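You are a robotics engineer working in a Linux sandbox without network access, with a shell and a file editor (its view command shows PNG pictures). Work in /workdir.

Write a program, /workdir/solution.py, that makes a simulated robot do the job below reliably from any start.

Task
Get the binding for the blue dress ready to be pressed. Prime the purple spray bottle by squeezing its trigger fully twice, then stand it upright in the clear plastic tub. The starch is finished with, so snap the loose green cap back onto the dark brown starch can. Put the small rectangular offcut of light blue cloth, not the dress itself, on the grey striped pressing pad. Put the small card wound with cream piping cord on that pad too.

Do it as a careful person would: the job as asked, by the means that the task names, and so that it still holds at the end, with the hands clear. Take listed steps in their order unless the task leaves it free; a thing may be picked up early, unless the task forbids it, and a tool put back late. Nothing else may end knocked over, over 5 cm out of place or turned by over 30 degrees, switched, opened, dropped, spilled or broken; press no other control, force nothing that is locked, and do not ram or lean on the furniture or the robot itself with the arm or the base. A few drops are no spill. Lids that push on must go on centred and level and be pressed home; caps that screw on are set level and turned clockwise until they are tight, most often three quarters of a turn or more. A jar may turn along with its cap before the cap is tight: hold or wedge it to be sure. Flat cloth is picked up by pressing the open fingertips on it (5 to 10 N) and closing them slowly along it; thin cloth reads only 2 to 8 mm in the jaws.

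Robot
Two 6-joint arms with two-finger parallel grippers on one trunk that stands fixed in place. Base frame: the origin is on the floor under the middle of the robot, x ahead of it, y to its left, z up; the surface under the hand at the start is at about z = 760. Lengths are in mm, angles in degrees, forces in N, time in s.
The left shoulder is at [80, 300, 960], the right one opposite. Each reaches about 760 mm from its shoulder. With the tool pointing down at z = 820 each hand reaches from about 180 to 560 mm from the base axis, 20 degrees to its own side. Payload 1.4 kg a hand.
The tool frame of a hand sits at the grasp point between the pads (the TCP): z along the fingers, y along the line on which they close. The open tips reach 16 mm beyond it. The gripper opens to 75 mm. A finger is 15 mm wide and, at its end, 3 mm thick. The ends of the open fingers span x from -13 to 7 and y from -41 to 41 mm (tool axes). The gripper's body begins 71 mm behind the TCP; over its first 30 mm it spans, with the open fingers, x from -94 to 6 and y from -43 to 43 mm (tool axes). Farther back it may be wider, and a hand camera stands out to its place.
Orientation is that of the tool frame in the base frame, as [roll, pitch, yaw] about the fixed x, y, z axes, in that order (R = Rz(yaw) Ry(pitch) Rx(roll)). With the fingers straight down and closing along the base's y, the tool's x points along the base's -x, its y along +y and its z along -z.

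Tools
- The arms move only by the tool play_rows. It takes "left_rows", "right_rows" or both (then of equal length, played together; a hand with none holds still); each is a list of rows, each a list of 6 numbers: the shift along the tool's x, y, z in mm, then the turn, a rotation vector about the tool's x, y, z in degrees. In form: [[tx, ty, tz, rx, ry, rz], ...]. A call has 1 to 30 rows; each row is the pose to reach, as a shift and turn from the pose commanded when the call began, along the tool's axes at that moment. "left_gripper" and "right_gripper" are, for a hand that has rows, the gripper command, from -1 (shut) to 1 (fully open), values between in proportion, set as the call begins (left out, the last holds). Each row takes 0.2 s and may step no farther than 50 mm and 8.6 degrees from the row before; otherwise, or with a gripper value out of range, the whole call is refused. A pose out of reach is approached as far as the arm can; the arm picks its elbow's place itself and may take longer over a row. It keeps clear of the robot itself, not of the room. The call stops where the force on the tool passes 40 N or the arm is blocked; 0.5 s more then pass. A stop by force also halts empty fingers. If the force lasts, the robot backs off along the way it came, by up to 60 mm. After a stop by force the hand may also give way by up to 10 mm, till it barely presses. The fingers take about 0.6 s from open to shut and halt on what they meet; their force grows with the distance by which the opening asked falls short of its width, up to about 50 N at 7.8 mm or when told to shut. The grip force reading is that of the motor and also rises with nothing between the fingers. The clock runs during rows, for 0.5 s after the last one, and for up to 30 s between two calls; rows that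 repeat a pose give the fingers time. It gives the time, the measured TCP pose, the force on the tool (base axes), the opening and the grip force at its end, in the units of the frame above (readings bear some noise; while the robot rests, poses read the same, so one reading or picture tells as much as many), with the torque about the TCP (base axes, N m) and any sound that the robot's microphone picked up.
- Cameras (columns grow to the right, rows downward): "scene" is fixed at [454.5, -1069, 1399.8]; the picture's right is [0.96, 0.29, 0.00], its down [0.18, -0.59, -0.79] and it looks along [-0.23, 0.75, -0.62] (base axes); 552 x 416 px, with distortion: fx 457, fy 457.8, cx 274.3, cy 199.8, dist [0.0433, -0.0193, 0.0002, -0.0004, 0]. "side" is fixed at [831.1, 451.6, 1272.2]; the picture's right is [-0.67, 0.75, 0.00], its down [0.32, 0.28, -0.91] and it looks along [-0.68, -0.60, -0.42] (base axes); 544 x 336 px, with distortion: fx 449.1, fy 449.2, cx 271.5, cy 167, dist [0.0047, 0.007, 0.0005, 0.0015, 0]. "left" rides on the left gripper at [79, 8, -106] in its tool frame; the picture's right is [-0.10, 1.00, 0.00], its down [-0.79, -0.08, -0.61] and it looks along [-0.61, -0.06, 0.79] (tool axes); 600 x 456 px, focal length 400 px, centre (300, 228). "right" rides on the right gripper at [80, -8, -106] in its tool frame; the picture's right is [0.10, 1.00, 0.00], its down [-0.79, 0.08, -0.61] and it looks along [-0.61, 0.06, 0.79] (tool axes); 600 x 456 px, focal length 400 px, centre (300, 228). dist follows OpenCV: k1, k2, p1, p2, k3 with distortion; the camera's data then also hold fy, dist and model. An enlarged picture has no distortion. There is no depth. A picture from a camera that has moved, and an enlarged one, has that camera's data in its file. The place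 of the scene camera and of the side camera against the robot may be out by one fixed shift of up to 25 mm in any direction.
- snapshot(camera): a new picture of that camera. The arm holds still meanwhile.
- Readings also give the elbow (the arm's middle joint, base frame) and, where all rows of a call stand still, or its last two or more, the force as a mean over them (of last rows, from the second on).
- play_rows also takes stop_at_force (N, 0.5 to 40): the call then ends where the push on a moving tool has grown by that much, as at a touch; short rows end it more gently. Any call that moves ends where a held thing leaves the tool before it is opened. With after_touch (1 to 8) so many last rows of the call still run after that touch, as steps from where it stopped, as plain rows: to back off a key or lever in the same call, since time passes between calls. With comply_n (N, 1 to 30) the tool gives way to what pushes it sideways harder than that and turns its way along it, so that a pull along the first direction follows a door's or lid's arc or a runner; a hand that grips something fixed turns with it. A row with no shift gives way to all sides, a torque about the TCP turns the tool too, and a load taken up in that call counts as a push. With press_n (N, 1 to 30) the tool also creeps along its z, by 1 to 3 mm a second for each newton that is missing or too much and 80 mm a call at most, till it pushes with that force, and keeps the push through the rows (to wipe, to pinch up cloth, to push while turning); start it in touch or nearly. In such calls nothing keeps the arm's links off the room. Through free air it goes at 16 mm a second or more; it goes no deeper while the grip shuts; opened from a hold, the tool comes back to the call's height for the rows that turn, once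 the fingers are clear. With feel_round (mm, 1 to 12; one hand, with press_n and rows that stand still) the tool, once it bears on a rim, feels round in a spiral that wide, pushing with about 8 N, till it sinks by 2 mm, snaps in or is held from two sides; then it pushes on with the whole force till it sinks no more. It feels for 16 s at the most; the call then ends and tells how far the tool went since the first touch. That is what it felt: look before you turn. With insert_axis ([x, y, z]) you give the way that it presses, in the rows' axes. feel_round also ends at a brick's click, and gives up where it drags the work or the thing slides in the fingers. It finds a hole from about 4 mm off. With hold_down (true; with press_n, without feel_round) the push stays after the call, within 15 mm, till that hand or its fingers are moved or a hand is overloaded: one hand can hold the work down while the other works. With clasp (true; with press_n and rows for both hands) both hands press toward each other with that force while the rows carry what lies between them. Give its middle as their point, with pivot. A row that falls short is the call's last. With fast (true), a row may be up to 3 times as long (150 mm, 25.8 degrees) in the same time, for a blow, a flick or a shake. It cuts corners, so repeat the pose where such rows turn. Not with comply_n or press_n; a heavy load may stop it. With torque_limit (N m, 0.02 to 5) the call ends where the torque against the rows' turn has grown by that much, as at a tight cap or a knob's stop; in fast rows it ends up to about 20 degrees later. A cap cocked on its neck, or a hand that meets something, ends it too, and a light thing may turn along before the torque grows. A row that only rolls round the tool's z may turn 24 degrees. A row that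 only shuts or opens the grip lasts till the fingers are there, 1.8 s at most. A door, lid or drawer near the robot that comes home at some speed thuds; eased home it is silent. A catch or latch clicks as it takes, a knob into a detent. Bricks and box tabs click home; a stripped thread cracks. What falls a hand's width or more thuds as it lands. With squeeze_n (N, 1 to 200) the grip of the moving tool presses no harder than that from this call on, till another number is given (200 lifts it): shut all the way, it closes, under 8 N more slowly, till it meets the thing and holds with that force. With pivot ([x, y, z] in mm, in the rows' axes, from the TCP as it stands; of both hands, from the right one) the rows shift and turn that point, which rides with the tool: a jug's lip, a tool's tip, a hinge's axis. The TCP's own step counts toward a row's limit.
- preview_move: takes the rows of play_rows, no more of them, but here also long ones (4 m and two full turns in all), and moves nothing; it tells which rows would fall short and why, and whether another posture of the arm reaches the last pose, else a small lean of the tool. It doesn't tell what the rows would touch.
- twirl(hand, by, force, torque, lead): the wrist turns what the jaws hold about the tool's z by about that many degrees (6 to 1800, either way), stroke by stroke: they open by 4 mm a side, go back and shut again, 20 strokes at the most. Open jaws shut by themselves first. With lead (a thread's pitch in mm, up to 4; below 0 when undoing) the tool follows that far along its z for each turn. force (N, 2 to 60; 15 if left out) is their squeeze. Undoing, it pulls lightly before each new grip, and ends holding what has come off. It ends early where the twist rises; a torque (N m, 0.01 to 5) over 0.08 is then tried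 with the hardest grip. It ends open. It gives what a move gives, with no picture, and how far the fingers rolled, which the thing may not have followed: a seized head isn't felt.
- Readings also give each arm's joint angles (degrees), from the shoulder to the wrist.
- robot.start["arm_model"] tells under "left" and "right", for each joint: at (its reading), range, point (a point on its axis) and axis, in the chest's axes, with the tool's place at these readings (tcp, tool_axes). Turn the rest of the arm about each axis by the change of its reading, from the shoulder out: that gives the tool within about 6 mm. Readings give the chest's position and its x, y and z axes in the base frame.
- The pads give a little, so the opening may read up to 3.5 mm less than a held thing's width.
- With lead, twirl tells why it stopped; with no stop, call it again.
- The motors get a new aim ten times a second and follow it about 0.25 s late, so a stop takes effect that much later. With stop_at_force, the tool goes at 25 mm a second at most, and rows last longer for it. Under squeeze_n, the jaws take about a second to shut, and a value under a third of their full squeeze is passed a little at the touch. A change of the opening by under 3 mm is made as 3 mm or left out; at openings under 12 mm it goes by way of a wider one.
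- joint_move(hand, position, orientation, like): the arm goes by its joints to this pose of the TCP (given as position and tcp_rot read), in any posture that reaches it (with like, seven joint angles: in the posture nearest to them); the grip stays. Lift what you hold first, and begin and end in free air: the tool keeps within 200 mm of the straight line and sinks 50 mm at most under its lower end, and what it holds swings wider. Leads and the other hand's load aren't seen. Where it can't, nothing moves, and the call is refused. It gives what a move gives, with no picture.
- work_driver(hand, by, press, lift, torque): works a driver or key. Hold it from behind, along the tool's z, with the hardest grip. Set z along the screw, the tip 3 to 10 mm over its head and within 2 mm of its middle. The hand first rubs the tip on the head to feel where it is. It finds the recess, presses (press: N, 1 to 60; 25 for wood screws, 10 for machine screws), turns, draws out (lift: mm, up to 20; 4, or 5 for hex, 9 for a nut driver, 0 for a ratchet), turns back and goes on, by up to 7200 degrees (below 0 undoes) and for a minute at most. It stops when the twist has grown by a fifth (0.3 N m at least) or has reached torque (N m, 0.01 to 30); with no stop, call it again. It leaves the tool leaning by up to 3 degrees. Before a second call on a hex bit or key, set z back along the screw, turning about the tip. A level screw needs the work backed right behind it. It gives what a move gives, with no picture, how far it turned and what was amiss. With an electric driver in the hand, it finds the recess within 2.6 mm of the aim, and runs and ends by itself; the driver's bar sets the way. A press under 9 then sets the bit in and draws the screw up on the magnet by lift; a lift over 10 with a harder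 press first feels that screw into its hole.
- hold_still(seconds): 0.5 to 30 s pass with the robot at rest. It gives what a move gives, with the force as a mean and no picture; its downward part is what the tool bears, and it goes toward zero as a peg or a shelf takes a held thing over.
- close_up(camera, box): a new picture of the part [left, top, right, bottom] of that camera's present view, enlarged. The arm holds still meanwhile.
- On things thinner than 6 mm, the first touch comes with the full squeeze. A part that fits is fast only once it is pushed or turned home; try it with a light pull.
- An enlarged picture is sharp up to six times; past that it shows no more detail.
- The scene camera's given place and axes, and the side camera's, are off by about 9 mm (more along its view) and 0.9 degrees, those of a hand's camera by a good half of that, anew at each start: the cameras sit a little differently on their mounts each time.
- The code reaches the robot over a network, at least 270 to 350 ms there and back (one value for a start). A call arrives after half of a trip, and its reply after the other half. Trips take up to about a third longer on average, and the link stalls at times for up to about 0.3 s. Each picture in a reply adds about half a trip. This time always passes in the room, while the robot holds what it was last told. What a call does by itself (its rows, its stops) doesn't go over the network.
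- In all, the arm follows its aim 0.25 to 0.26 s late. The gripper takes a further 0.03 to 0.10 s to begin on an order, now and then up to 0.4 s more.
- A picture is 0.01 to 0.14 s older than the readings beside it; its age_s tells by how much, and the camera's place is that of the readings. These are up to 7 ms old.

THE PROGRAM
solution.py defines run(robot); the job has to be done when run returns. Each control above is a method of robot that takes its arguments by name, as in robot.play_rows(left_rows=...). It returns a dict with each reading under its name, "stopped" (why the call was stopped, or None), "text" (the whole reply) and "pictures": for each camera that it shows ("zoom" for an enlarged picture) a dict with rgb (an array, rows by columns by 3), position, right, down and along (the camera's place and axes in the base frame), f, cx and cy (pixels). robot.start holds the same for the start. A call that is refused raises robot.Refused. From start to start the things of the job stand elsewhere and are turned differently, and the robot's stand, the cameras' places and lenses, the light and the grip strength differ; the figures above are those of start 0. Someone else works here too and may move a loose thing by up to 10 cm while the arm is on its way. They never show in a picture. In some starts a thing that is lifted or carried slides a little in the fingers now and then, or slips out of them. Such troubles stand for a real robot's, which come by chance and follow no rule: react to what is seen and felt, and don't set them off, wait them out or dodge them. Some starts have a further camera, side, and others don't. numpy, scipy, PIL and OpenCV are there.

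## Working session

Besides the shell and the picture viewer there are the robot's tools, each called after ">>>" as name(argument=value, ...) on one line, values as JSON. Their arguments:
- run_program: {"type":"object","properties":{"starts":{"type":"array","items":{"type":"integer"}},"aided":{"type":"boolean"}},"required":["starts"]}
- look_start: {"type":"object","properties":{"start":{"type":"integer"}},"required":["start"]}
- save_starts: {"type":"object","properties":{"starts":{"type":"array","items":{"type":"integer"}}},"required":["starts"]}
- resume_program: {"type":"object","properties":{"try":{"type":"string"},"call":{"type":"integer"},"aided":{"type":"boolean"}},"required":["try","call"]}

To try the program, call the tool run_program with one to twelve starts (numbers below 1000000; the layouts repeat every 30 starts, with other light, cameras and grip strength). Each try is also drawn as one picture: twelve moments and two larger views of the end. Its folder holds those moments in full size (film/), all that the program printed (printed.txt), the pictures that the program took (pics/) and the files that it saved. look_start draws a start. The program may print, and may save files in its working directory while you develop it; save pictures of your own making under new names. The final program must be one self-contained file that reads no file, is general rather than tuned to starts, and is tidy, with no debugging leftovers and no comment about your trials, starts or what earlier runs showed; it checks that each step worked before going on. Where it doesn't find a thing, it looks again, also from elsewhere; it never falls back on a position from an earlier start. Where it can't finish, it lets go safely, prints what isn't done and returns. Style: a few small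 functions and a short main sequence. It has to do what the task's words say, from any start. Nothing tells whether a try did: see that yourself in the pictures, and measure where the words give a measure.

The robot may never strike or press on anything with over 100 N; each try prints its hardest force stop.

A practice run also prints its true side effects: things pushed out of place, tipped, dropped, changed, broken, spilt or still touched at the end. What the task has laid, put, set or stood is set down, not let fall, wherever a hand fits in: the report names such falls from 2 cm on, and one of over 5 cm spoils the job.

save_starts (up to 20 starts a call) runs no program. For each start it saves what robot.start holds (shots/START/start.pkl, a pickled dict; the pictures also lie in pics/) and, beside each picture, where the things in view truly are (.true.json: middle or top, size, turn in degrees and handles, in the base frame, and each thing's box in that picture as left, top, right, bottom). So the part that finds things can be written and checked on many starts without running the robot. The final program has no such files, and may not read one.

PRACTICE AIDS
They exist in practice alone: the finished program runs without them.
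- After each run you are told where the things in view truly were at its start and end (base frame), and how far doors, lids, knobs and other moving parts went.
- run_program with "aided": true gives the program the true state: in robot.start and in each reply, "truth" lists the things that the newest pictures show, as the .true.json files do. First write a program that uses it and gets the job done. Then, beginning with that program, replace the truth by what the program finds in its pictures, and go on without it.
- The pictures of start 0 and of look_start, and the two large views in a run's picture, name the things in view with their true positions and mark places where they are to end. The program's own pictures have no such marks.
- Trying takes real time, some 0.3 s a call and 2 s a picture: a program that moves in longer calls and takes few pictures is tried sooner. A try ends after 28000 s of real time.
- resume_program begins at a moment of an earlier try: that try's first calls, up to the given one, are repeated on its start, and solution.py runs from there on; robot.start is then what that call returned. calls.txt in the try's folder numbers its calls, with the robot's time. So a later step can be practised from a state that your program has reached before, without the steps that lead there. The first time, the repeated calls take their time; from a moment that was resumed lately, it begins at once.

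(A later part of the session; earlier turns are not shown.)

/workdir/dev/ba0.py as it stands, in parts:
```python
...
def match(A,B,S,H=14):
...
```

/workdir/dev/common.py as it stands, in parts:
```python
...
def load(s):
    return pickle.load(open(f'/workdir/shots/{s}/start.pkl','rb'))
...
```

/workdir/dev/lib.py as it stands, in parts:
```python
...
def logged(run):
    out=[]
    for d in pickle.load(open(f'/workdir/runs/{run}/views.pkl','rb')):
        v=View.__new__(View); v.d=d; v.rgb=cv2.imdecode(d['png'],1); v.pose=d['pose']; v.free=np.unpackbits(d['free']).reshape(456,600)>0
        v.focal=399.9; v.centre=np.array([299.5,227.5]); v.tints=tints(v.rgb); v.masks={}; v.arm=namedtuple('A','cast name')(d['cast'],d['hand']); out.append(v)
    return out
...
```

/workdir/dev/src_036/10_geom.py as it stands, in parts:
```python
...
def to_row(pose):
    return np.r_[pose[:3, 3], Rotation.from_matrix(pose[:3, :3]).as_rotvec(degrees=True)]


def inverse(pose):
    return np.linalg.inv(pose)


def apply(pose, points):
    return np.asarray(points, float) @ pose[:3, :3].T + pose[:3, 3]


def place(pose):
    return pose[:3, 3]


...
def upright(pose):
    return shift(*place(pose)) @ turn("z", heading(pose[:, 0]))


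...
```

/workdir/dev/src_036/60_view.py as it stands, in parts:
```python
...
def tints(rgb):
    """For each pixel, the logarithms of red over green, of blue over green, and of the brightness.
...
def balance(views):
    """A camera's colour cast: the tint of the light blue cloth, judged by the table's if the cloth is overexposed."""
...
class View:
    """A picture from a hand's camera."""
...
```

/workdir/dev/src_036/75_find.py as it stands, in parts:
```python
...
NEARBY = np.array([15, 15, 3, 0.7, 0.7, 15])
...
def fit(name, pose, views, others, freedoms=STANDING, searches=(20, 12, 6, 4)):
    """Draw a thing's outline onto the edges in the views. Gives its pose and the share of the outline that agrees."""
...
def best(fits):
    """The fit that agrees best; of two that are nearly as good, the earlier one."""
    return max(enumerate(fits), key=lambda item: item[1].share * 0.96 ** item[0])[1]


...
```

```bash
cd /workdir/dev; ls; ls -d ../runs/*/ | sed 's/_start.*//' | sort | uniq -c | tr '\n' ' '; echo; sed -n 1,40p bench.py | cut -c1-220; tail -n 12 x_dbg.py | cut -c1-250
```

```text
after.txt
b_new0.pkl
b_newB.pkl
b_old0.pkl
b_oldB.pkl
ba0.py
ba_005_start11.pkl
ba_005_start3.pkl
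ba_005_start4.pkl
before.txt
bench.py
brep.py
c1.py
c2.py
c3.py
c4.py
c5.py
c6.py
c7.py
c8.py
cal.pkl
card_glances.pkl
cl.py
common.py
e1.py
e10.py
e2.py
e3.py
e4.py
e5.py
e6.py
e7.py
e8.py
e9.py
ed.py
f1.py
f2.py
f3.py
fake.py
fit0.py
g1.py
g2.py
g3.py
g4.py
g5.py
g6.py
g7.py
k1.py
k2.py
k3.py
k4.py
kin.py
kin0.py
lg.sh
lib.py
lt.sh
m.pkl
m1.py
m3a.txt
m3b.txt
mc.py
mc1.txt
mc2.txt
mc3.py
mk.py
mkres.py
p1.py
p2.py
pf.sh
q1.py
q2.py
r1.py
s1.py
solution_028.py
solution_033.py
solution_038.py
src
src_017
src_019
src_021
src_024
src_026
src_027
src_028
src_033
src_036
st.py
t1.py
t2.py
t3.py
t4.py
t5.py
tints.pkl
top.py
true_cams.pkl
true_mounts.pkl
u1.py
u2.py
u3.py
u4.py
u5.py
u6.py
unused.py
v1.py
v2.py
v3.py
v4.py
v5.py
v6.py
v7.py
w1.py
w2.py
w3.py
w4.py
w5.py
w6.py
w7.py
w7a.txt
w7b.txt
w8.py
w8a.txt
w8b.txt
x_aid.py
x_dbg.py
x_res.py
x_sq.py
x_survey.py
x_t.py
y1.py
y2.py
y3.py
y4.py
y5.py
y6.py
y7.py
y8.py
y9.py
      1 ../runs/003       1 ../runs/004       3 ../runs/005       1 ../runs/006       1 ../runs/007       1 ../runs/008       8 ../runs/009       6 ../runs/010       4 ../runs/011       6 ../runs/012       4 ../runs/013       8 ../runs/014      12 ../runs/015       5 ../runs/016      12 ../runs/017       6 ../runs/018      12 ../runs/019       9 ../runs/020      12 ../runs/021       3 ../runs/022       2 ../runs/023      12 ../runs/024       1 ../runs/025      12 ../runs/026      12 ../runs/027      12 ../runs/028      12 ../runs/029       6 ../runs/030       1 ../runs/031       1 ../runs/032      12 ../runs/033       3 ../runs/034       1 ../runs/035      12 ../runs/036      12 ../runs/037      12 ../runs/038       1 ../runs/039       1 ../runs/040       1 ../runs/041 
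import sys,re,os,time
os.environ['OMP_NUM_THREADS']=os.environ['OPENBLAS_NUM_THREADS']='1'
srcdir,level,sel,out=sys.argv[1:5]; only=sys.argv[5:]
exec(open('/workdir/dev/lib.py').read().replace('dev/src/',f'dev/{srcdir}/'))
cv2.setNumThreads(1)
runs=[f.split('/')[-2] for f in sorted(glob.glob('/workdir/runs/*/survey.pkl')) if f.split('/')[-2][:3]>='021']
R={}
def prepared(run,level):
    room,V=with_survey(run)
    for v in V:
        if level: v.rgb=np.uint8((v.rgb*np.exp(level-v.arm.cast[2])).clip(0,255)); v.tints=tints(v.rgb)
    for a in room.arms: a.cast=balance([v for v in V[:14] if v.arm is a])
    return room,V
for run in eval('runs'+sel):
    room,V=prepared(run,0 if run.endswith('240') else float(level)); seen={}
    R[run,'cast']=[a.cast for a in room.arms]; miss=0
    for line in open(f'/workdir/runs/{run}/log.txt'):
        m=re.match(r'\d+ v(\d+) spot (\w+) (\d+) (True|False) ([\d.]+) ?(\[.*?\])?(?: y(-?\d+))?',line)
        g=re.match(r'\d+ v(\d+) glance \w+ (\w+) (True|False) (\[.*?\]) y(-?\d+) l[\d.]+ ([\d.]+)',line)
        if m:
            k,name,n=int(m[1]),m[2],int(m[3]); ok=m[4]=='True'; ref=np.array(m[6][1:-1].split(),float) if ok else None
            if not ok and n>2 and k!=13: continue
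            P=dict(V[k].d['poses']) if k>13 else dict(seen); W=V[k-n+1:k+1]
            if k==13 and ok and name!='offcut': seen[name]=shift(*ref)@turn('z',int(m[7]))
            if only and name not in only: continue
            if name=='offcut':
                f=find_offcut(W,P); R[run,k,'spot',name]=(ok,ref,None if f is None else f.mean(0),0 if f is None else len(f)/1200); continue
            keep=CONVINCING[name]; _b=best; L=[]
            best=lambda fits:(L.append(_b(fits)),L[-1])[1]
            f=find(name,W,{a:b for a,b in P.items() if a!=name},P.get(name)); best=_b
            R[run,k,'first' if k==13 else 'spot',name]=(ok,ref,None if f is None else place(f),L[-1].share)
        elif g:
            k,name=int(g[1]),g[2]
            if only and name not in only: continue
            if name=='can' and any((run,k-j,'glance','can') in R for j in (1,2,3,4)): continue
            room.poses=dict(V[k].d['poses']); _b=best; L=[]
            best=lambda fits:(L.append(_b(fits)),L[-1])[1]
            f=glance(room,V[k].arm,name,[V[k]]); best=_b
            R[run,k,'glance',name]=(g[3]=='True',np.array(g[4][1:-1].split(),float),None if f is None else place(f),L[-1].share)
    pickle.dump(R,open(f'/workdir/dev/b_{out}.pkl','wb'))
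_run=G.get('run')
def run(robot):
    note(robot.start); _snap=robot.snapshot
    class R:
        def __getattr__(s,n): return getattr(r0,n)
        def snapshot(s,**k): r=_snap(**k); note(r); return r
    r0,robot=robot,R()
    try:
        if 'trial' in G: room=Room(robot); survey(room); trial(room)
        else: _run(robot)
    except Exception: say(traceback.format_exc()[-700:])
    say('end; cpu',round(time.process_time())); pickle.dump(LOG,open('log.pkl','wb')); pickle.dump(VIEWS,open('views.pkl','wb'))
```

```bash
cd /workdir/dev; cat src/60_view.py src/30_kin.py
```

```text
# ---------------------------------------------------------------- pictures

TABLE_TINT = np.float32([0.335, -0.425, -1.2])  # against that of the light blue cloth


def camera_pose(picture):
    pose = shift(*picture["position"])
    pose[:3, :3] = Rotation.from_matrix(np.c_[picture["right"], picture["down"], picture["along"]]).as_matrix()
    return pose


def blur(image, sigma):
    return cv2.GaussianBlur(np.float32(image), (0, 0), sigma)


def grow(mask, by):
    """Widen a mask by so many pixels, or narrow it if that is below zero."""
    disc = cv2.getStructuringElement(cv2.MORPH_ELLIPSE, (2 * abs(by) + 1,) * 2)
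    return (cv2.dilate if by > 0 else cv2.erode)(np.uint8(mask), disc) > 0


def sample(image, pixels):
    """The picture's values at these places; zero outside it."""
    flat = np.float32(pixels).clip(-9, 9999).reshape(-1, pixels.shape[-2], 2)
    return cv2.remap(np.float32(image), flat, None, cv2.INTER_LINEAR).reshape(pixels.shape[:-1] + image.shape[2:])


def ramp(values, none, full):
    return np.clip((values - none) / (full - none), 0, 1)


def tints(rgb):
    """For each pixel, the logarithms of red over green, of blue over green, and of the brightness.

    What is overexposed is brighter than it reads; where red is, the hue is as warm as that of bright pixels nearby.
    """
    logs, burnt = np.log(blur(rgb, 1) + 4), blur(rgb, 0.7) > 250
    lost = grow(burnt[..., 0], 1)
    weights = ~lost * np.exp(4 * (logs.max(2) - np.log(255))) + 1e-3
    red, yellow = (np.where(lost, np.maximum(warmth, blur(warmth * weights, 4) / blur(weights, 4)), warmth)
                   for warmth in (logs[..., 0] - logs[..., 1], logs[..., 1] - logs[..., 2]))
    return np.float32(np.dstack([red, 0.13 * (burnt[..., 2] & ~lost) - yellow, logs.mean(2) + 0.3 * burnt.all(2)]))


def balance(views):
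    """A camera's colour cast: the tint of the light blue cloth, judged by the table's if the cloth is overexposed."""
    pixels = np.vstack([view.tints[view.free][::7] for view in views])
    greyish = pixels[(pixels[:, 2] > 4.4) & (np.abs(pixels[:, 0] + pixels[:, 1]) < 0.35)]
    blueness = greyish[:, 1] - greyish[:, 0]
    cloth = np.median(greyish[blueness > np.percentile(blueness, 96) - 0.06], axis=0)
    if cloth[2] < 5.38:
        return cloth
    return np.median(pixels[(np.abs(pixels - cloth - TABLE_TINT) < (0.2, 0.25, 0.6)).all(1)], axis=0) - TABLE_TINT


# How well a tint (red, blue, light), taken against that of the cloth, fits each colour.
COLOURS = {
    "purple": lambda r, b, light: ramp(r, 0.25, 0.4) * ramp(b, -0.1, 0.1),
    "orange": lambda r, b, light: ramp(r, 0.3, 0.4) * ramp(r + b, -0.25, -0.4) * ramp(light, -2, -1.6),
    "green": lambda r, b, light: ramp(r, 0.06, -0.06) * ramp(r + b, -0.15, -0.25),
    "brown": lambda r, b, light: ramp(r + b, 0.05, 0.25) * ramp(b, -0.1, -0.22),
    "white": lambda r, b, light: (ramp(r, 0.34, 0.26) * ramp(r + b, -0.45, -0.35) * ramp(light, -1.0, -0.6)
                                  * np.maximum(ramp(r - b, 0.12, 0.2), ramp(light, 0.2, 0.27))),
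    "bright": lambda r, b, light: 2 * light.clip(-1.2, 0.4),
    "blue": lambda r, b, light: ramp(r - b, 0.2, 0.13) * ramp(np.abs(r + b), 0.25, 0.15) * ramp(light, -1.7, -1.3),
    "pale": lambda r, b, light: ramp(np.abs(r - b - 0.36), 0.2, 0.14) * ramp(r, 0, 0.06) * ramp(light, -1.5, -1.1),
    "cream": lambda r, b, light: (ramp(r - b, 0.46, 0.54) * ramp(r + b, -0.09, -0.14)
                                  * ramp(np.abs(r - 0.25), 0.2, 0.14)
                                  * ramp(light - 3 * np.minimum(r + b + 0.2, 0), -1.2, -0.8)),
    "table": lambda r, b, light: (r > 0.22) & (b < -0.27) & (r - b < 1.15) & (r + b < 0.1) & (light < -0.55),
}


class View:
    """A picture from a hand's camera."""

    def __init__(self, room, arm, picture=None):
        picture = picture or room.robot.snapshot(camera=arm.name)["pictures"][arm.name]
        self.arm, self.joints, self.rgb = arm, arm.joints, picture["rgb"]
        self.focal, self.centre = picture["f"], np.array([picture["cx"], picture["cy"]]) - 0.5
        self.pose, self.tints, self.masks = self.locate(), tints(self.rgb), {}
        hand = hand_spheres(arm.opening)[:-len(CAMERA_SPHERES)] + (0, 0, 0, 3.5)
        other = room.other(arm)
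        rest = np.vstack([*other.body(other.joints, other.opening), CROSSBAR_SPHERES]) + (0, 0, 0, 10)
        self.free = ~self.covered_by(np.vstack([moved(arm.tool, hand), rest]))

    def locate(self):
        return self.arm.frames(self.joints)[-1] @ self.arm.mount

    def mask(self, colour):
        if colour not in self.masks:
            self.masks[colour] = np.float32(COLOURS[colour](*(self.tints - self.arm.cast).transpose(2, 0, 1)))
        return self.masks[colour]

    def project(self, points):
        seen = (points - place(self.pose)) @ self.pose[:3, :3]
        return self.centre + self.focal * seen[..., :2] / np.maximum(seen[..., 2:], 10)

    def on_level(self, pixels, z):
        """Where the lines of sight through these pixels meet the height z."""
        rays = np.c_[(pixels - self.centre) / self.focal, np.ones(len(pixels))] @ self.pose[:3, :3].T
        return place(self.pose) + rays * (z - self.pose[2, 3]) / rays[:, 2:]

    def silhouette(self, name, pose):
        mask = np.zeros(self.rgb.shape[:2], np.uint8)
        for part in SHAPES[name]:
            cv2.fillConvexPoly(mask, cv2.convexHull(np.int32(self.project(apply(pose, part.points)))), 1)
        return mask > 0

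    def hide(self, name, pose):
        self.free &= ~grow(self.silhouette(name, pose), 3)

    def covered_by(self, balls):
        mask = np.zeros(self.rgb.shape[:2], np.uint8)
        depths = apply(inverse(self.pose), balls[:, :3])[:, 2]
        for pixel, depth, radius in zip(self.project(balls[:, :3]), depths, balls[:, 3]):
            if depth > radius:
                cv2.circle(mask, np.int32(pixel).tolist(), int(self.focal * radius / depth), 1, -1)
        return mask > 0


# ---------------------------------------------------------------- the arms' build

FINGERS_DOWN = np.diag([-1.0, 1.0, -1.0, 1.0])
JOINT_LOW = np.array([-120, -60, -64, -178, -88, -118.0])
JOINT_HIGH = np.array([120, 118, 85, -2, 88, 118.0])
JOINT_AXES = ("z", "y", "y", "y", "x", "z")
JOINT_SIGNS = (1, 1, 1, 1, -1, -1)
LINKS = ((20, 0, 0), (0, 0, 264), (245, 0, 60), (0, 0, -74), (0, 0, 0), (-44, 0, -166.3))
PARKED = np.array([0, -42, 24, -10, 0, 0.0])
FRICTION_LAG = np.array([0.25, 0.55, 0.35, 0.45, 0.35, 0.3])
STIFFNESS = np.array([80, 80, 80, 10, 10, 10]) * 1000 * math.pi / 180  # N mm per degree
BACKLASH = np.array([0.15, 0, 0, 0, 0.07, 0.06])
FULL_OPENING = 75.0
ON_TIPS = shift(-7, 0, -15.5)  # the tool, seen from the lowest edge of its fingertips
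# A finger's sections: tool z, how far it extends towards -x, and its thickness.
FINGER = np.array([(15.5, -4.5, 2.5), (0, -18, 6), (-16, -32, 10), (-39, -56, 19), (-50, -76, 25),
                   (-56, -94, 28), (-72, -94, 28)])


def link_frames(base, joints):
    """The frame after each joint, and last the tool's."""
    frames, frame = [], shift(*base)
    for axis, sign, angle, link in zip(JOINT_AXES, JOINT_SIGNS, joints, LINKS):
        frames.append(frame @ turn(axis, sign * angle))
        frame = frames[-1] @ shift(*link)
    return frames + [frame @ FINGERS_DOWN]


def solve_joints(base, tool, stretch=False):
    """The elbow-up joint angles for a tool pose, or None beyond the arm's length."""
    wrist = tool @ FINGERS_DOWN @ shift(44, 0, 166.3)
    x, y, z = place(wrist) - base
    swing = heading((x, y))
    m = turn("z", -swing) @ wrist
    pitch = math.atan2(m[0, 2], m[2, 2])
    out, up = math.hypot(x, y) - 20 + 74 * math.sin(pitch), z + 74 * math.cos(pitch)
    span, upper, fore = math.hypot(out, up), 264.0, math.hypot(245, 60)
    if not (stretch or 60 < span < upper + fore):
        return None
    span = min(span, upper + fore - 1e-6)
    shoulder = math.atan2(out, up) - math.acos((upper ** 2 + span ** 2 - fore ** 2) / (2 * upper * span))
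    forearm = math.atan2(out - upper * math.sin(shoulder), up - upper * math.cos(shoulder)) - math.atan2(245, 60)
    return np.r_[swing, np.degrees([shoulder, forearm - shoulder, pitch - forearm,
                                    math.asin(np.clip(m[1, 2], -1, 1)), -math.atan2(m[1, 0], m[1, 1])])]


def freedom(joints):
    """How far the nearest joint is from the end of its range."""
    return min((joints - JOINT_LOW).min(), (JOINT_HIGH - joints).min())


def sag(joints):
    """How far the arm's weight bends the joints beyond their readings."""
    slants = np.radians([0, joints[1], 0, joints[1:4].sum(), joints[4], 0])
    return np.array([0, 0.35, 0, -0.6, -0.25, 0]) * np.sin(slants)


def finger_spheres():
    found = []
    for z in (15, 11, 7, 3, -1, -6, -11, -17, -24, -32, -41, -51, -62):
        back, thick = (np.interp(-z, -FINGER[:, 0], FINGER[:, k]) for k in (1, 2))
        r = thick / 2
        found += [(x, r, z, r) for x in np.linspace(7 - r, back + 1.3 * r, 2 + int((7 - back) / (4 + r)))]
    return np.array(found)


FINGER_SPHERES = finger_spheres()
PALM_SPHERES = np.vstack([spheres(box((-83, -57, -31, -5), (-33, -11, 11, 33), (-80,)), 14),
                          spheres(box((-44,), (0,), (-105, -130, -160, -185)), 32), spheres((-82, 0, -100), 18)])
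CAMERA_SPHERES = np.vstack([spheres(box(range(0, 80, 15), (0,), (-125,)), 12),
                            spheres(box((88,), (-8, 8), (-122,)), 18)])
CROSSBAR_SPHERES = spheres(box(range(-35, 170, 28), range(-400, 401, 25), (870,)), 25)


def hand_spheres(opening):
    """Spheres (x, y, z, radius) that fill the hand, in the tool frame."""
    finger = FINGER_SPHERES + (0, opening / 2, 0, 0)
    return np.vstack([finger, finger * (1, -1, 1, 1), PALM_SPHERES, CAMERA_SPHERES])


def moved(pose, balls):
    return np.c_[apply(pose, balls[:, :3]), balls[:, 3]]


def sphere_gap(these, those):
    return float((cdist(these[:, :3], those[:, :3]) - these[:, None, 3] - those[:, 3]).min())


def pointing(yaw, tilt, roll=0.0):
    """Fingers down, tilted away from the camera's side towards the heading yaw."""
    return turn("z", yaw) @ turn("y", -tilt) @ turn("x", roll) @ FINGERS_DOWN
```

```bash
cd /workdir/dev; cat lib.py | cut -c1-250; grep -n -B6 -A8 "grip 5[0-3]" ../runs/037_start232/log.txt | sed -n 1,30p | cut -c1-160; nproc
```

```text
import glob
exec(''.join(open(f).read() for f in sorted(glob.glob('/workdir/dev/src/*.py'))))
from common import *
np.set_printoptions(precision=2,suppress=True,linewidth=190)
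class Dummy:
    class Refused(Exception): pass
    def __init__(s,start): s.start=start
def survey_of(path):
    d=pickle.load(open(path,'rb')); room=Room(Dummy(d['start']))
    views=[View(room,a,d['start']['pictures'][a.name]) for a in room.arms]
    for l in d['log']:
        a=room.arms[l['hand']=='right']; a.take_in(l['r']); views.append(View(room,a,l['pic']))
    for a in room.arms: a.cast=balance([v for v in views if v.arm is a])
    return room,views,d
NAMES={'bottle':'small spray bottle','can':'starch can','cap':'starch can cap','card':'card of piping cord','tub':'notions tub','pad':'pressing pad'}
def true_poses(T):
    o={}
    for k,n in NAMES.items():
        t=T[n]; o[k]=shift(*t['centre'][:2],t['foot_top_z'][0])@turn('z',t.get('yaw',0))
        if k=='bottle': o[k]=o[k]@shift(8.7)
    return o
def draw(v,poses,col=(0,255,255),im=None):
    im=v.rgb.copy() if im is None else im
    for k,P in poses.items():
        for part in SHAPES.get(k,[]):
            X=apply(P,part.points)
            if apply(inverse(v.pose),X)[:,2].min()>10:
                cv2.polylines(im,[np.int32(cv2.convexHull(np.float32(v.project(X)))*16)],True,col,1,cv2.LINE_AA,4)
    return im

PAL=dict(purple=(160,0,255),orange=(255,120,0),green=(0,255,0),brown=(255,0,0),blue=(80,140,255),pale=(220,220,220),cream=(255,255,0),table=(60,50,40))
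def classes(v): return np.uint8(sum(v.mask(c)[...,None]*np.float32(p) for c,p in PAL.items()).clip(0,255)*v.free[...,None])
def calibrated(s):
    room,views,d=survey_of(f'/workdir/runs/009_start{s}/cal.pkl')
    for a,(o,m,ft) in zip(room.arms,pickle.load(open(f'/workdir/runs/009_start{s}/errs.pkl','rb'))): a.offsets,a.mount,a.footing=o,m,ft
    for v in views: v.pose=v.locate()
    return room,views,d
def show_fit(v,name,pose,others,size=400,search=5):
    px=v.project(apply(pose,np.vstack([p.points for p in SHAPES[name]]))).clip(0,[600,456]); c=(px.min(0)+px.max(0))/2; h=(px.max(0)-px.min(0)).max()/2+12; k=size/2/h
    im=cv2.warpAffine(np.uint8(255*(v.rgb/255)**.75),np.array([[k,0,size/2-k*c[0]],[0,k,size/2-k*c[1]]]),(size,size),flags=cv2.INTER_CUBIC); n=0
    for col,pts,o in outline(v,name,pose,others):
        p=v.project(pts); off=edge_offsets(v,col,p,o,search)
        for a,b,d in zip(p,o,off):
            n+=1; A=np.int32((a-c)*k+size/2).tolist(); cv2.circle(im,A,1,(0,255,255) if np.isfinite(d) else (255,0,0),-1)
            if np.isfinite(d): cv2.line(im,A,np.int32((a+b*d-c)*k+size/2).tolist(),(255,255,0),1)
    return im,n
def logged(run):
    out=[]
    for d in pickle.load(open(f'/workdir/runs/{run}/views.pkl','rb')):
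        v=View.__new__(View); v.d=d; v.rgb=cv2.imdecode(d['png'],1); v.pose=d['pose']; v.free=np.unpackbits(d['free']).reshape(456,600)>0
        v.focal=399.9; v.centre=np.array([299.5,227.5]); v.tints=tints(v.rgb); v.masks={}; v.arm=namedtuple('A','cast name')(d['cast'],d['hand']); out.append(v)
    return out
def with_survey(run,src=None):
    V=logged(run); s=int(run.split('start')[1]); room=Room(Dummy(load(s%30)))
    for a,v in zip(room.arms,logged(src) if src else V): a.given_mount=inverse(v.d['tool'])@v.d['pose']
    c=list(pickle.load(open(f'/workdir/runs/{src or run}/survey.pkl','rb')).values())[0]
    for a,e in zip(room.arms,c['arms']): a.offsets,a.mount,a.footing,a.cast=map(np.array,e)
    for v in V: v.arm=room.arms[v.d['hand']=='right']; v.joints=v.d['joints']; v.pose=v.locate()
    return room,V
def reloc(v,grains):
    p0=v.pose.copy()
    for S in (10,4):
        g=table_grain(v); P=np.vstack([match_grain(a,g,S) for a in grains])
        if len(P)<15: v.pose=p0; return None
        px=v.project(P[:,1])
        def res(x): v.pose=shift(*place(p0))@from_row(x)@shift(*-place(p0))@p0; return (v.project(P[:,0])-px).ravel()
        r=least_squares(res,np.zeros(6),loss='soft_l1')
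    res(r.x); tcp=apply(v.pose@inverse(p0),place(v.d['tool']))-place(v.d['tool']); return r.x,tcp,len(P),np.median(np.abs(r.fun)).round(2)

def lean(pose):
    """The angle between a pose's z axis and the vertical."""
    return math.degrees(math.acos(np.clip(pose[2, 2], -1, 1)))


13-129 v17 hold bottle 23.8 [ 62.9  -0.1 170.1] [442.1 156.2 774.9] y180 l0.2 0.66
14-132 v17 hold bottle 23.8 [ 62.9  -0.1 170.1] [442.1 156.4 760.7] y180 l0.2 
15-137 v18 glance left bottle True [440.7 156.  761.3] y180 l0.2 0.74
16-145 v19 glance left bottle True [441.9 157.6 760.6] y180 l0.3 0.81
17-150 v20 glance left bottle True [441.6 157.4 760.7] y179 l0.3 0.77
18-157    heard: click
19:157   grip 52.2 28.7
20-159 v21 glance left bottle True [447.6 157.6 760. ] y-180 l0.2 0.68
21-163    heard: click
22:163   grip 52.2 28.8
23-165 v22 glance left bottle True [454.8 158.1 760.6] y-180 l0.4 0.68
24-183 v24 spot bottle 2 True 0.8 [456.2 154.3 760. ] y-179 l0.0
25-183 ## prime_bottle True
26-190 v26 spot tub 2 True 0.9 [404.1 278.5 760. ] y-0 l0.0
27-190 plan bottle left tilt 30 [-22.  17.   5. -52. -11. -22.] [404.1 278.5 764. ] y180 l0.0
28-200 v27 glance left bottle True [452.1 156.5 761. ] y-180 l0.3 0.68
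29-205 v28 glance left bottle True [453.5 156.6 760.1] y-179 l0.2 0.59
30-210   grip 24.0 36.3
2
```

```bash
cd /workdir/dev; cat > z1.py <<'E'
import re,os
exec(open('/workdir/dev/lib.py').read())
runs=[f.split('/')[-2] for f in sorted(glob.glob('/workdir/runs/*/views.pkl')) if f.split('/')[-2][:3]>='024']
D=[]
for run in runs:
    L=open(f'/workdir/runs/{run}/log.txt').read().split('\n'); ks=[]; last=None; want=False
    for l in L:
        g=re.match(r'\d+ v(\d+) glance \w+ bottle',l)
        if g:
            last=int(g[1])
            if want: ks.append(last); want=False
        if re.match(r'\d+ +grip 5[0-5]',l):
            if not ks: ks.append(last)
            want=True
        if '## prime' in l: break
    if len(ks)<3: continue
    A=pickle.load(open(f'/workdir/runs/{run}/views.pkl','rb'))
    V=logged(run)
    hand=A[ks[0]]['hand']; 
    cast=balance([v for v in V[:14] if v.d['hand']==hand]) if len(V)>14 else A[ks[0]]['cast']
    for k in ks: A[k]['cast']=cast
    D.append((run,[A[k] for k in ks]))
pickle.dump(D,open('sq_views.pkl','wb')); print(len(D))
E
time python z1.py
```

```text
61
real	3m1.899s
user	2m59.011s
sys	0m2.224s
```

```bash
cd /workdir/dev; cat > z2.py <<'E'
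exec(open('/workdir/dev/lib.py').read())
def mk(d):
    v=View.__new__(View); v.d=d; v.rgb=cv2.imdecode(d['png'],1); v.pose=d['pose']; v.free=np.unpackbits(d['free']).reshape(456,600)>0
    v.focal=399.9; v.centre=np.array([299.5,227.5]); v.tints=tints(v.rgb); v.masks={}; v.arm=namedtuple('A','cast name')(d['cast'],d['hand']); return v
LEANING=np.array([15,15,3,5,5,15.])
if __name__=='__main__':
  for run,ds in pickle.load(open('sq_views.pkl','rb')):
    out=[]; ref=None
    for d in ds[:3]:
        v=mk(d); known=d['poses']['bottle']; others={k:p for k,p in d['poses'].items() if k!='bottle'}
        a=best(fit('bottle',known,[v],others,NEARBY,s) for s in ((7,5,4),(18,12,7,4)))
        b=best(fit('bottle',known,[v],others,LEANING,s) for s in ((7,5,4),(18,12,7,4)))
        ref=b.pose if ref is None else ref
        r=to_row(inverse(upright(b.pose))@b.pose)
        t=apply(inverse(d['tool'])@b.pose,[(-46.5,0,152),(16.2,0,150)])[:,1]; s=np.sign(t[1]-t[0]); h=d['opening']/2
        out.append(f"{a.share:.2f}/{b.share:.2f} x{place(inverse(ref)@b.pose)[0]:5.1f} l{r[3]:4.1f},{r[4]:4.1f} g{h+s*t[0]:4.1f},{h-s*t[1]:4.1f}")
    print(run[:3],run[9:].ljust(3),d['hand'][0],' | '.join(out))
E
time python z2.py
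```

```text
024 147 l 0.55/0.56 x  0.0 l-0.5,-0.2 g 5.6, 5.7 | 0.54/0.56 x -7.9 l-1.0, 0.7 g-0.2,11.5 | 0.55/0.56 x -8.4 l-0.5, 0.9 g 6.3, 5.0
024 152 l 0.67/0.67 x  0.0 l-0.6,-0.4 g10.7, 0.5 | 0.70/0.71 x -3.9 l-0.5,-0.2 g 0.6,10.7 | 0.77/0.76 x-10.2 l 0.2,-0.0 g 0.1,11.9
024 153 l 0.79/0.78 x  0.0 l-0.2, 0.0 g 4.5, 6.8 | 0.76/0.76 x -6.3 l-0.3,-0.2 g-0.2,11.8 | 0.80/0.79 x-14.2 l-0.2, 0.1 g-0.0,11.6
024 154 l 0.58/0.58 x  0.0 l-1.4,-0.2 g 4.7, 6.3 | 0.56/0.55 x -3.9 l-1.5,-0.2 g 2.4, 8.4 | 0.60/0.61 x-13.1 l-1.4, 0.2 g-0.5,11.6
024 155 r 0.67/0.70 x  0.0 l-1.7,-0.6 g 5.8, 5.5 | 0.59/0.60 x -9.1 l-1.7, 0.4 g 0.1,11.5 | 0.59/0.59 x-15.4 l-1.6, 0.2 g 0.1,11.8
024 156 r 0.65/0.65 x  0.0 l 0.3,-0.1 g 6.1, 5.1 | 0.64/0.64 x -5.7 l 0.2,-0.2 g-0.2,11.2 | 0.67/0.67 x-12.5 l 0.3, 0.1 g-0.4,11.7
024 157 l 0.78/0.79 x  0.0 l 0.4,-0.2 g 6.2, 5.2 | 0.80/0.81 x -2.6 l 0.1,-0.0 g 3.8, 7.5 | 0.81/0.81 x -7.9 l 0.1,-0.1 g 0.8,11.1
024 158 l 0.80/0.80 x  0.0 l-0.1, 0.2 g 7.0, 4.1 | 0.79/0.79 x -8.0 l-0.1, 0.5 g-0.1,11.2 | 0.76/0.77 x-12.4 l-0.1, 0.1 g 0.5,11.0
024 159 l 0.64/0.64 x  0.0 l-0.2,-0.3 g 4.8, 6.4 | 0.68/0.67 x -7.1 l-0.2,-0.3 g 0.4,11.0 | 0.64/0.65 x-10.0 l-1.0,-0.4 g 0.7,10.9
024 160 l 0.81/0.81 x -0.0 l-0.1,-0.2 g 5.8, 5.3 | 0.78/0.78 x -5.0 l-0.1,-0.1 g 1.0,10.1 | 0.82/0.81 x -7.8 l-0.1,-0.1 g 1.8, 9.2
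024 161 l 0.61/0.61 x  0.0 l-1.0,-0.3 g 5.9, 5.5 | 0.55/0.55 x -4.0 l-0.8,-0.4 g 2.7, 9.0 | 0.57/0.57 x-11.1 l-1.1,-0.1 g-0.5,11.7
024 162 l 0.75/0.76 x  0.0 l-1.4,-0.3 g 6.0, 5.0 | 0.75/0.74 x -4.4 l-1.5,-0.5 g 2.0, 9.4 | 0.77/0.77 x-13.1 l-1.5, 0.9 g-0.2,11.7
026 152 l 0.74/0.74 x  0.0 l 0.1, 0.1 g 5.1, 6.4 | 0.73/0.74 x -3.9 l 0.1, 0.0 g 0.9,10.3 | 0.66/0.65 x -4.7 l 0.8, 0.2 g 5.2, 5.5
026 163 l 0.71/0.72 x  0.0 l-0.3,-0.1 g 6.7, 4.5 | 0.67/0.67 x -1.7 l-0.2, 2.0 g 9.6, 1.8 | 0.64/0.63 x  5.3 l 0.1, 0.4 g10.1, 2.2
026 164 l 0.71/0.72 x -0.0 l-0.8,-0.6 g 5.3, 5.8 | 0.76/0.76 x -3.2 l-1.2,-0.5 g 2.6, 8.5 | 0.71/0.70 x-12.0 l-1.1,-0.4 g 0.2,11.2
026 165 l 0.82/0.82 x  0.0 l 0.8,-0.0 g 4.4, 6.5 | 0.81/0.82 x -8.5 l 0.7, 0.5 g-0.7,12.0 | 0.81/0.80 x-16.3 l 0.7, 0.6 g-0.8,12.2
026 166 l 0.74/0.75 x -0.0 l-0.5,-0.4 g 5.2, 6.6 | 0.76/0.76 x -6.3 l-0.6,-0.3 g 0.2,11.1 | 0.77/0.77 x -8.5 l-0.7,-0.3 g 3.9, 7.8
026 167 l 0.74/0.74 x  0.0 l-0.7, 0.0 g 5.9, 5.2 | 0.74/0.75 x -8.7 l-0.7, 0.3 g 0.2,10.7 | 0.72/0.73 x-10.5 l-0.8, 0.2 g 4.6, 6.3
026 168 l 0.63/0.64 x -0.0 l-1.4,-0.4 g 6.2, 5.0 | 0.65/0.65 x -9.6 l-1.5, 0.8 g 0.8,10.8 | 0.63/0.64 x-17.7 l-1.2, 1.4 g 0.7,10.5
026 169 l 0.73/0.73 x  0.0 l-0.8,-0.3 g 6.4, 4.9 | 0.73/0.73 x -0.9 l-0.7,-0.4 g 5.7, 6.4 | 0.69/0.69 x -6.0 l-0.9,-0.1 g 1.3, 9.7
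026 170 l 0.61/0.61 x  0.0 l-0.1,-0.4 g 5.4, 5.7 | 0.65/0.66 x -2.9 l-0.2,-0.5 g 3.9, 6.9 | 0.66/0.66 x -6.7 l-0.2,-0.4 g 2.9, 8.3
026 171 l 0.77/0.78 x  0.0 l-0.6,-0.2 g 5.2, 6.1 | 0.75/0.75 x -5.9 l 0.1, 0.3 g-0.4,11.8 | 0.77/0.79 x -6.6 l-0.0,-0.3 g 2.6, 9.0
026 172 l 0.76/0.77 x  0.0 l 0.5, 0.1 g 5.0, 6.0 | 0.76/0.77 x -2.3 l 0.4,-0.0 g 5.7, 5.6 | 0.73/0.74 x -9.2 l 0.6, 0.3 g-1.2,12.6
026 173 l 0.71/0.73 x  0.0 l-0.9,-0.1 g 7.3, 3.8 | 0.73/0.73 x -3.6 l-0.7,-0.3 g 1.4,10.6 | 0.72/0.73 x -6.6 l-0.7,-0.3 g 3.4, 7.8
027 174 l 0.63/0.64 x  0.0 l-0.8,-0.5 g 7.5, 3.6 | 0.62/0.63 x -2.0 l-0.6, 0.3 g 6.6, 4.7 | 0.62/0.62 x -2.4 l-0.7,-0.4 g 3.9, 7.5
027 175 l 0.70/0.72 x  0.0 l-1.4,-0.3 g 5.2, 6.2 | 0.71/0.71 x-10.1 l-1.2, 0.7 g-0.8,12.2 | 0.75/0.74 x-17.2 l-1.2, 0.2 g-1.1,12.1
027 176 l 0.73/0.73 x  0.0 l-0.1, 0.2 g 4.1, 7.0 | 0.75/0.75 x -3.5 l-0.2, 0.1 g 4.4, 7.3 | 0.71/0.70 x-11.8 l-0.3, 1.4 g 0.9,10.6
027 177 l 0.60/0.58 x  0.0 l-0.7,-0.3 g 6.3, 5.4 | 0.59/0.58 x  3.8 l-1.1,-0.3 g 9.0, 2.3 | 0.57/0.58 x -2.7 l-0.6, 0.2 g 0.7,10.5
027 178 l 0.65/0.65 x -0.0 l-0.9,-0.3 g 6.5, 4.6 | 0.62/0.63 x -1.5 l-0.8,-0.2 g 3.2, 8.0 | 0.61/0.61 x -0.7 l-1.0,-0.0 g 7.1, 4.2
027 179 l 0.79/0.80 x  0.0 l-1.1, 0.1 g 5.6, 5.5 | 0.77/0.78 x-10.2 l-1.0, 0.5 g-0.3,11.4 | 0.79/0.78 x-16.8 l-0.7, 1.2 g-0.2,11.4
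027 180 r 0.84/0.85 x -0.0 l-0.5, 0.3 g 7.1, 4.1 | 0.85/0.86 x -3.0 l-0.5, 0.3 g 1.9, 9.1 | 0.85/0.85 x -8.3 l-0.4, 0.3 g 1.5, 9.5
027 181 l 0.79/0.80 x  0.0 l 0.5,-0.1 g 5.8, 5.4 | 0.79/0.79 x -6.9 l 0.6, 0.3 g-0.1,11.4 | 0.77/0.75 x-11.6 l 0.4,-0.0 g 1.7, 9.8
027 182 l 0.77/0.77 x  0.0 l-0.1,-0.3 g 6.5, 5.2 | 0.78/0.78 x -7.1 l-0.2,-0.1 g 1.1,10.6 | 0.81/0.80 x-13.6 l 0.0, 0.6 g-0.3,12.1
027 183 l 0.72/0.72 x  0.0 l-0.2,-0.2 g 6.5, 4.5 | 0.79/0.79 x -6.4 l-0.1,-0.2 g 0.8,10.6 | 0.74/0.74 x-13.5 l-0.1,-0.0 g 0.2,11.7
027 184 l 0.73/0.75 x -0.0 l-0.6,-0.1 g 6.8, 4.4 | 0.79/0.79 x -6.3 l-0.4,-0.0 g 0.1,11.4 | 0.78/0.78 x-13.1 l-0.6, 0.2 g 1.0,10.2
027 185 l 0.74/0.73 x  0.0 l 0.0,-0.1 g 5.9, 5.4 | 0.74/0.74 x -6.6 l-0.1,-0.1 g-0.4,12.1 | 0.75/0.76 x -8.5 l-0.2,-0.2 g 3.8, 7.1
031 210 r 0.75/0.75 x  0.0 l-0.5, 0.0 g 6.9, 4.7 | 0.76/0.76 x -6.2 l-0.4, 0.2 g 0.5,11.0 | 0.78/0.79 x-12.0 l-0.4, 0.1 g 0.6,10.9
034 245 l 0.75/0.75 x -0.0 l-0.0,-0.2 g 6.2, 5.5 | 0.77/0.76 x -7.3 l-0.1,-0.0 g-0.2,11.1 | 0.75/0.74 x -8.7 l-0.0,-0.2 g 5.4, 5.5
036 221 l 0.61/0.62 x -0.0 l-1.1,-0.2 g 4.7, 6.4 | 0.62/0.62 x -4.5 l-1.0,-0.3 g 2.3, 9.2 | 0.63/0.63 x-12.8 l-0.9, 0.1 g-0.2,11.7
036 222 l 0.69/0.70 x  0.0 l-0.9, 0.0 g 7.6, 3.4 | 0.74/0.75 x -2.3 l-1.0,-0.2 g 4.3, 7.3 | 0.74/0.75 x -6.0 l-1.1,-0.0 g 2.0, 9.1
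036 223 l 0.61/0.60 x  0.0 l-0.2,-0.1 g 5.9, 5.2 | 0.59/0.57 x -2.8 l-0.8,-0.2 g 3.3, 7.9 | 0.61/0.61 x -9.7 l-0.8, 0.1 g 0.9,10.2
036 224 l 0.77/0.76 x  0.0 l-0.9,-0.4 g 7.3, 4.5 | 0.76/0.75 x -5.9 l-0.9,-0.3 g 1.5, 9.7 | 0.77/0.77 x-14.5 l-0.8, 0.4 g-0.0,11.5
036 225 l 0.82/0.81 x  0.0 l 0.3,-0.0 g 6.4, 4.7 | 0.84/0.82 x -6.5 l 0.4, 0.2 g-0.4,11.6 | 0.80/0.80 x-13.9 l 0.5, 0.5 g-0.4,11.5
036 226 l 0.77/0.77 x -0.0 l-0.9,-0.2 g 6.1, 5.6 | 0.75/0.74 x -1.7 l-1.1,-0.2 g 4.2, 6.7 | 0.74/0.75 x -0.8 l-1.1,-0.2 g 6.9, 4.0
036 227 l 0.73/0.73 x  0.0 l-1.1,-0.5 g 6.8, 4.4 | 0.73/0.74 x -6.3 l-1.3,-0.3 g 0.8,10.4 | 0.73/0.73 x-10.5 l-1.3,-0.3 g 4.1, 7.4
036 228 l 0.71/0.71 x  0.0 l-1.2,-0.4 g 5.7, 5.9 | 0.68/0.69 x -2.2 l-0.8, 0.5 g 4.6, 6.6 | 0.67/0.70 x -4.1 l-1.3,-0.3 g 2.9, 8.2
036 230 l 0.65/0.65 x  0.0 l-0.1, 0.0 g 5.5, 5.6 | 0.69/0.68 x -8.6 l-0.1, 0.5 g 0.1,11.4 | 0.63/0.64 x -8.0 l-0.3, 0.0 g 5.9, 5.1
036 231 l 0.69/0.67 x  0.0 l-1.3,-0.3 g 4.8, 6.4 | 0.67/0.67 x -6.7 l-1.2,-0.1 g-0.5,12.1 | 0.69/0.69 x-12.6 l-1.3,-0.3 g-0.0,10.8
036 240 r 0.74/0.75 x  0.0 l-0.5,-0.1 g 5.4, 5.5 | 0.73/0.74 x -6.1 l-0.7, 0.3 g 0.3,10.8 | 0.72/0.73 x -5.5 l-0.7,-0.2 g 5.0, 6.1
037 232 l 0.77/0.77 x  0.0 l-0.1,-0.3 g 5.9, 5.2 | 0.68/0.68 x -6.1 l-0.2, 0.0 g 0.4,11.1 | 0.68/0.68 x-13.5 l-0.3, 0.4 g 0.4,11.1
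037 233 l 0.70/0.70 x  0.0 l-1.5,-0.0 g 6.1, 5.0 | 0.71/0.71 x  3.9 l-1.3, 0.0 g 8.6, 2.5 | 0.69/0.69 x  0.3 l-1.5, 0.1 g 2.8, 8.3
037 234 l 0.64/0.64 x  0.0 l-0.5,-0.5 g 6.2, 4.9 | 0.60/0.60 x -1.5 l-0.6,-0.5 g 6.3, 4.8 | 0.61/0.61 x -7.9 l-0.8,-0.0 g-0.6,11.7
037 235 l 0.79/0.80 x  0.0 l-0.6,-0.2 g 4.9, 6.2 | 0.83/0.83 x -5.3 l-0.5,-0.2 g 0.2,11.1 | 0.82/0.83 x-13.1 l-0.5, 0.3 g 0.3,11.3
037 236 l 0.70/0.69 x  0.0 l-0.1, 0.0 g 5.9, 5.3 | 0.69/0.69 x -8.6 l-0.2, 1.2 g-0.1,11.3 | 0.69/0.70 x-14.2 l-0.1, 0.7 g 0.3,11.5
037 237 l 0.58/0.58 x  0.0 l-0.2,-0.2 g 5.6, 5.6 | 0.57/0.56 x -2.7 l-0.7,-0.2 g 3.3, 7.9 | 0.57/0.55 x-10.4 l-1.0, 0.0 g-0.5,12.1
037 238 l 0.69/0.70 x  0.0 l-1.2,-0.5 g 6.5, 4.6 | 0.71/0.73 x -8.5 l-1.2, 0.9 g-0.3,11.5 | 0.77/0.76 x-16.0 l-1.0, 0.8 g-0.0,11.8
037 239 l 0.77/0.78 x  0.0 l 0.4,-0.1 g 6.1, 5.1 | 0.72/0.72 x -5.1 l 0.2, 0.0 g 0.6,10.3 | 0.74/0.74 x-11.5 l 0.3, 0.0 g 0.1,11.9
037 246 r 0.64/0.64 x -0.0 l 0.4,-0.1 g 5.7, 5.4 | 0.68/0.67 x -6.6 l 0.3, 0.4 g-0.1,11.5 | 0.68/0.68 x-14.1 l 0.4, 0.8 g-0.3,11.7
037 247 l 0.70/0.69 x -0.0 l 0.2,-0.1 g 8.0, 3.5 | 0.74/0.74 x -5.2 l 0.5,-0.1 g 0.8,10.3 | 0.72/0.73 x-10.6 l 0.4, 0.1 g 1.4, 9.8
037 248 l 0.83/0.83 x  0.0 l-0.4,-0.2 g 6.8, 4.5 | 0.81/0.81 x -2.9 l-0.3,-0.4 g 5.6, 5.2 | 0.78/0.78 x -7.9 l-0.6,-0.1 g 1.2, 9.7
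037 249 l 0.68/0.68 x  0.0 l-0.2, 0.1 g 7.3, 4.1 | 0.67/0.67 x -2.3 l-0.4,-0.0 g 3.9, 7.2 | 0.67/0.67 x -1.7 l-0.4,-0.1 g 6.1, 5.3
real	1m8.504s
user	1m7.869s
sys	0m0.788s
```

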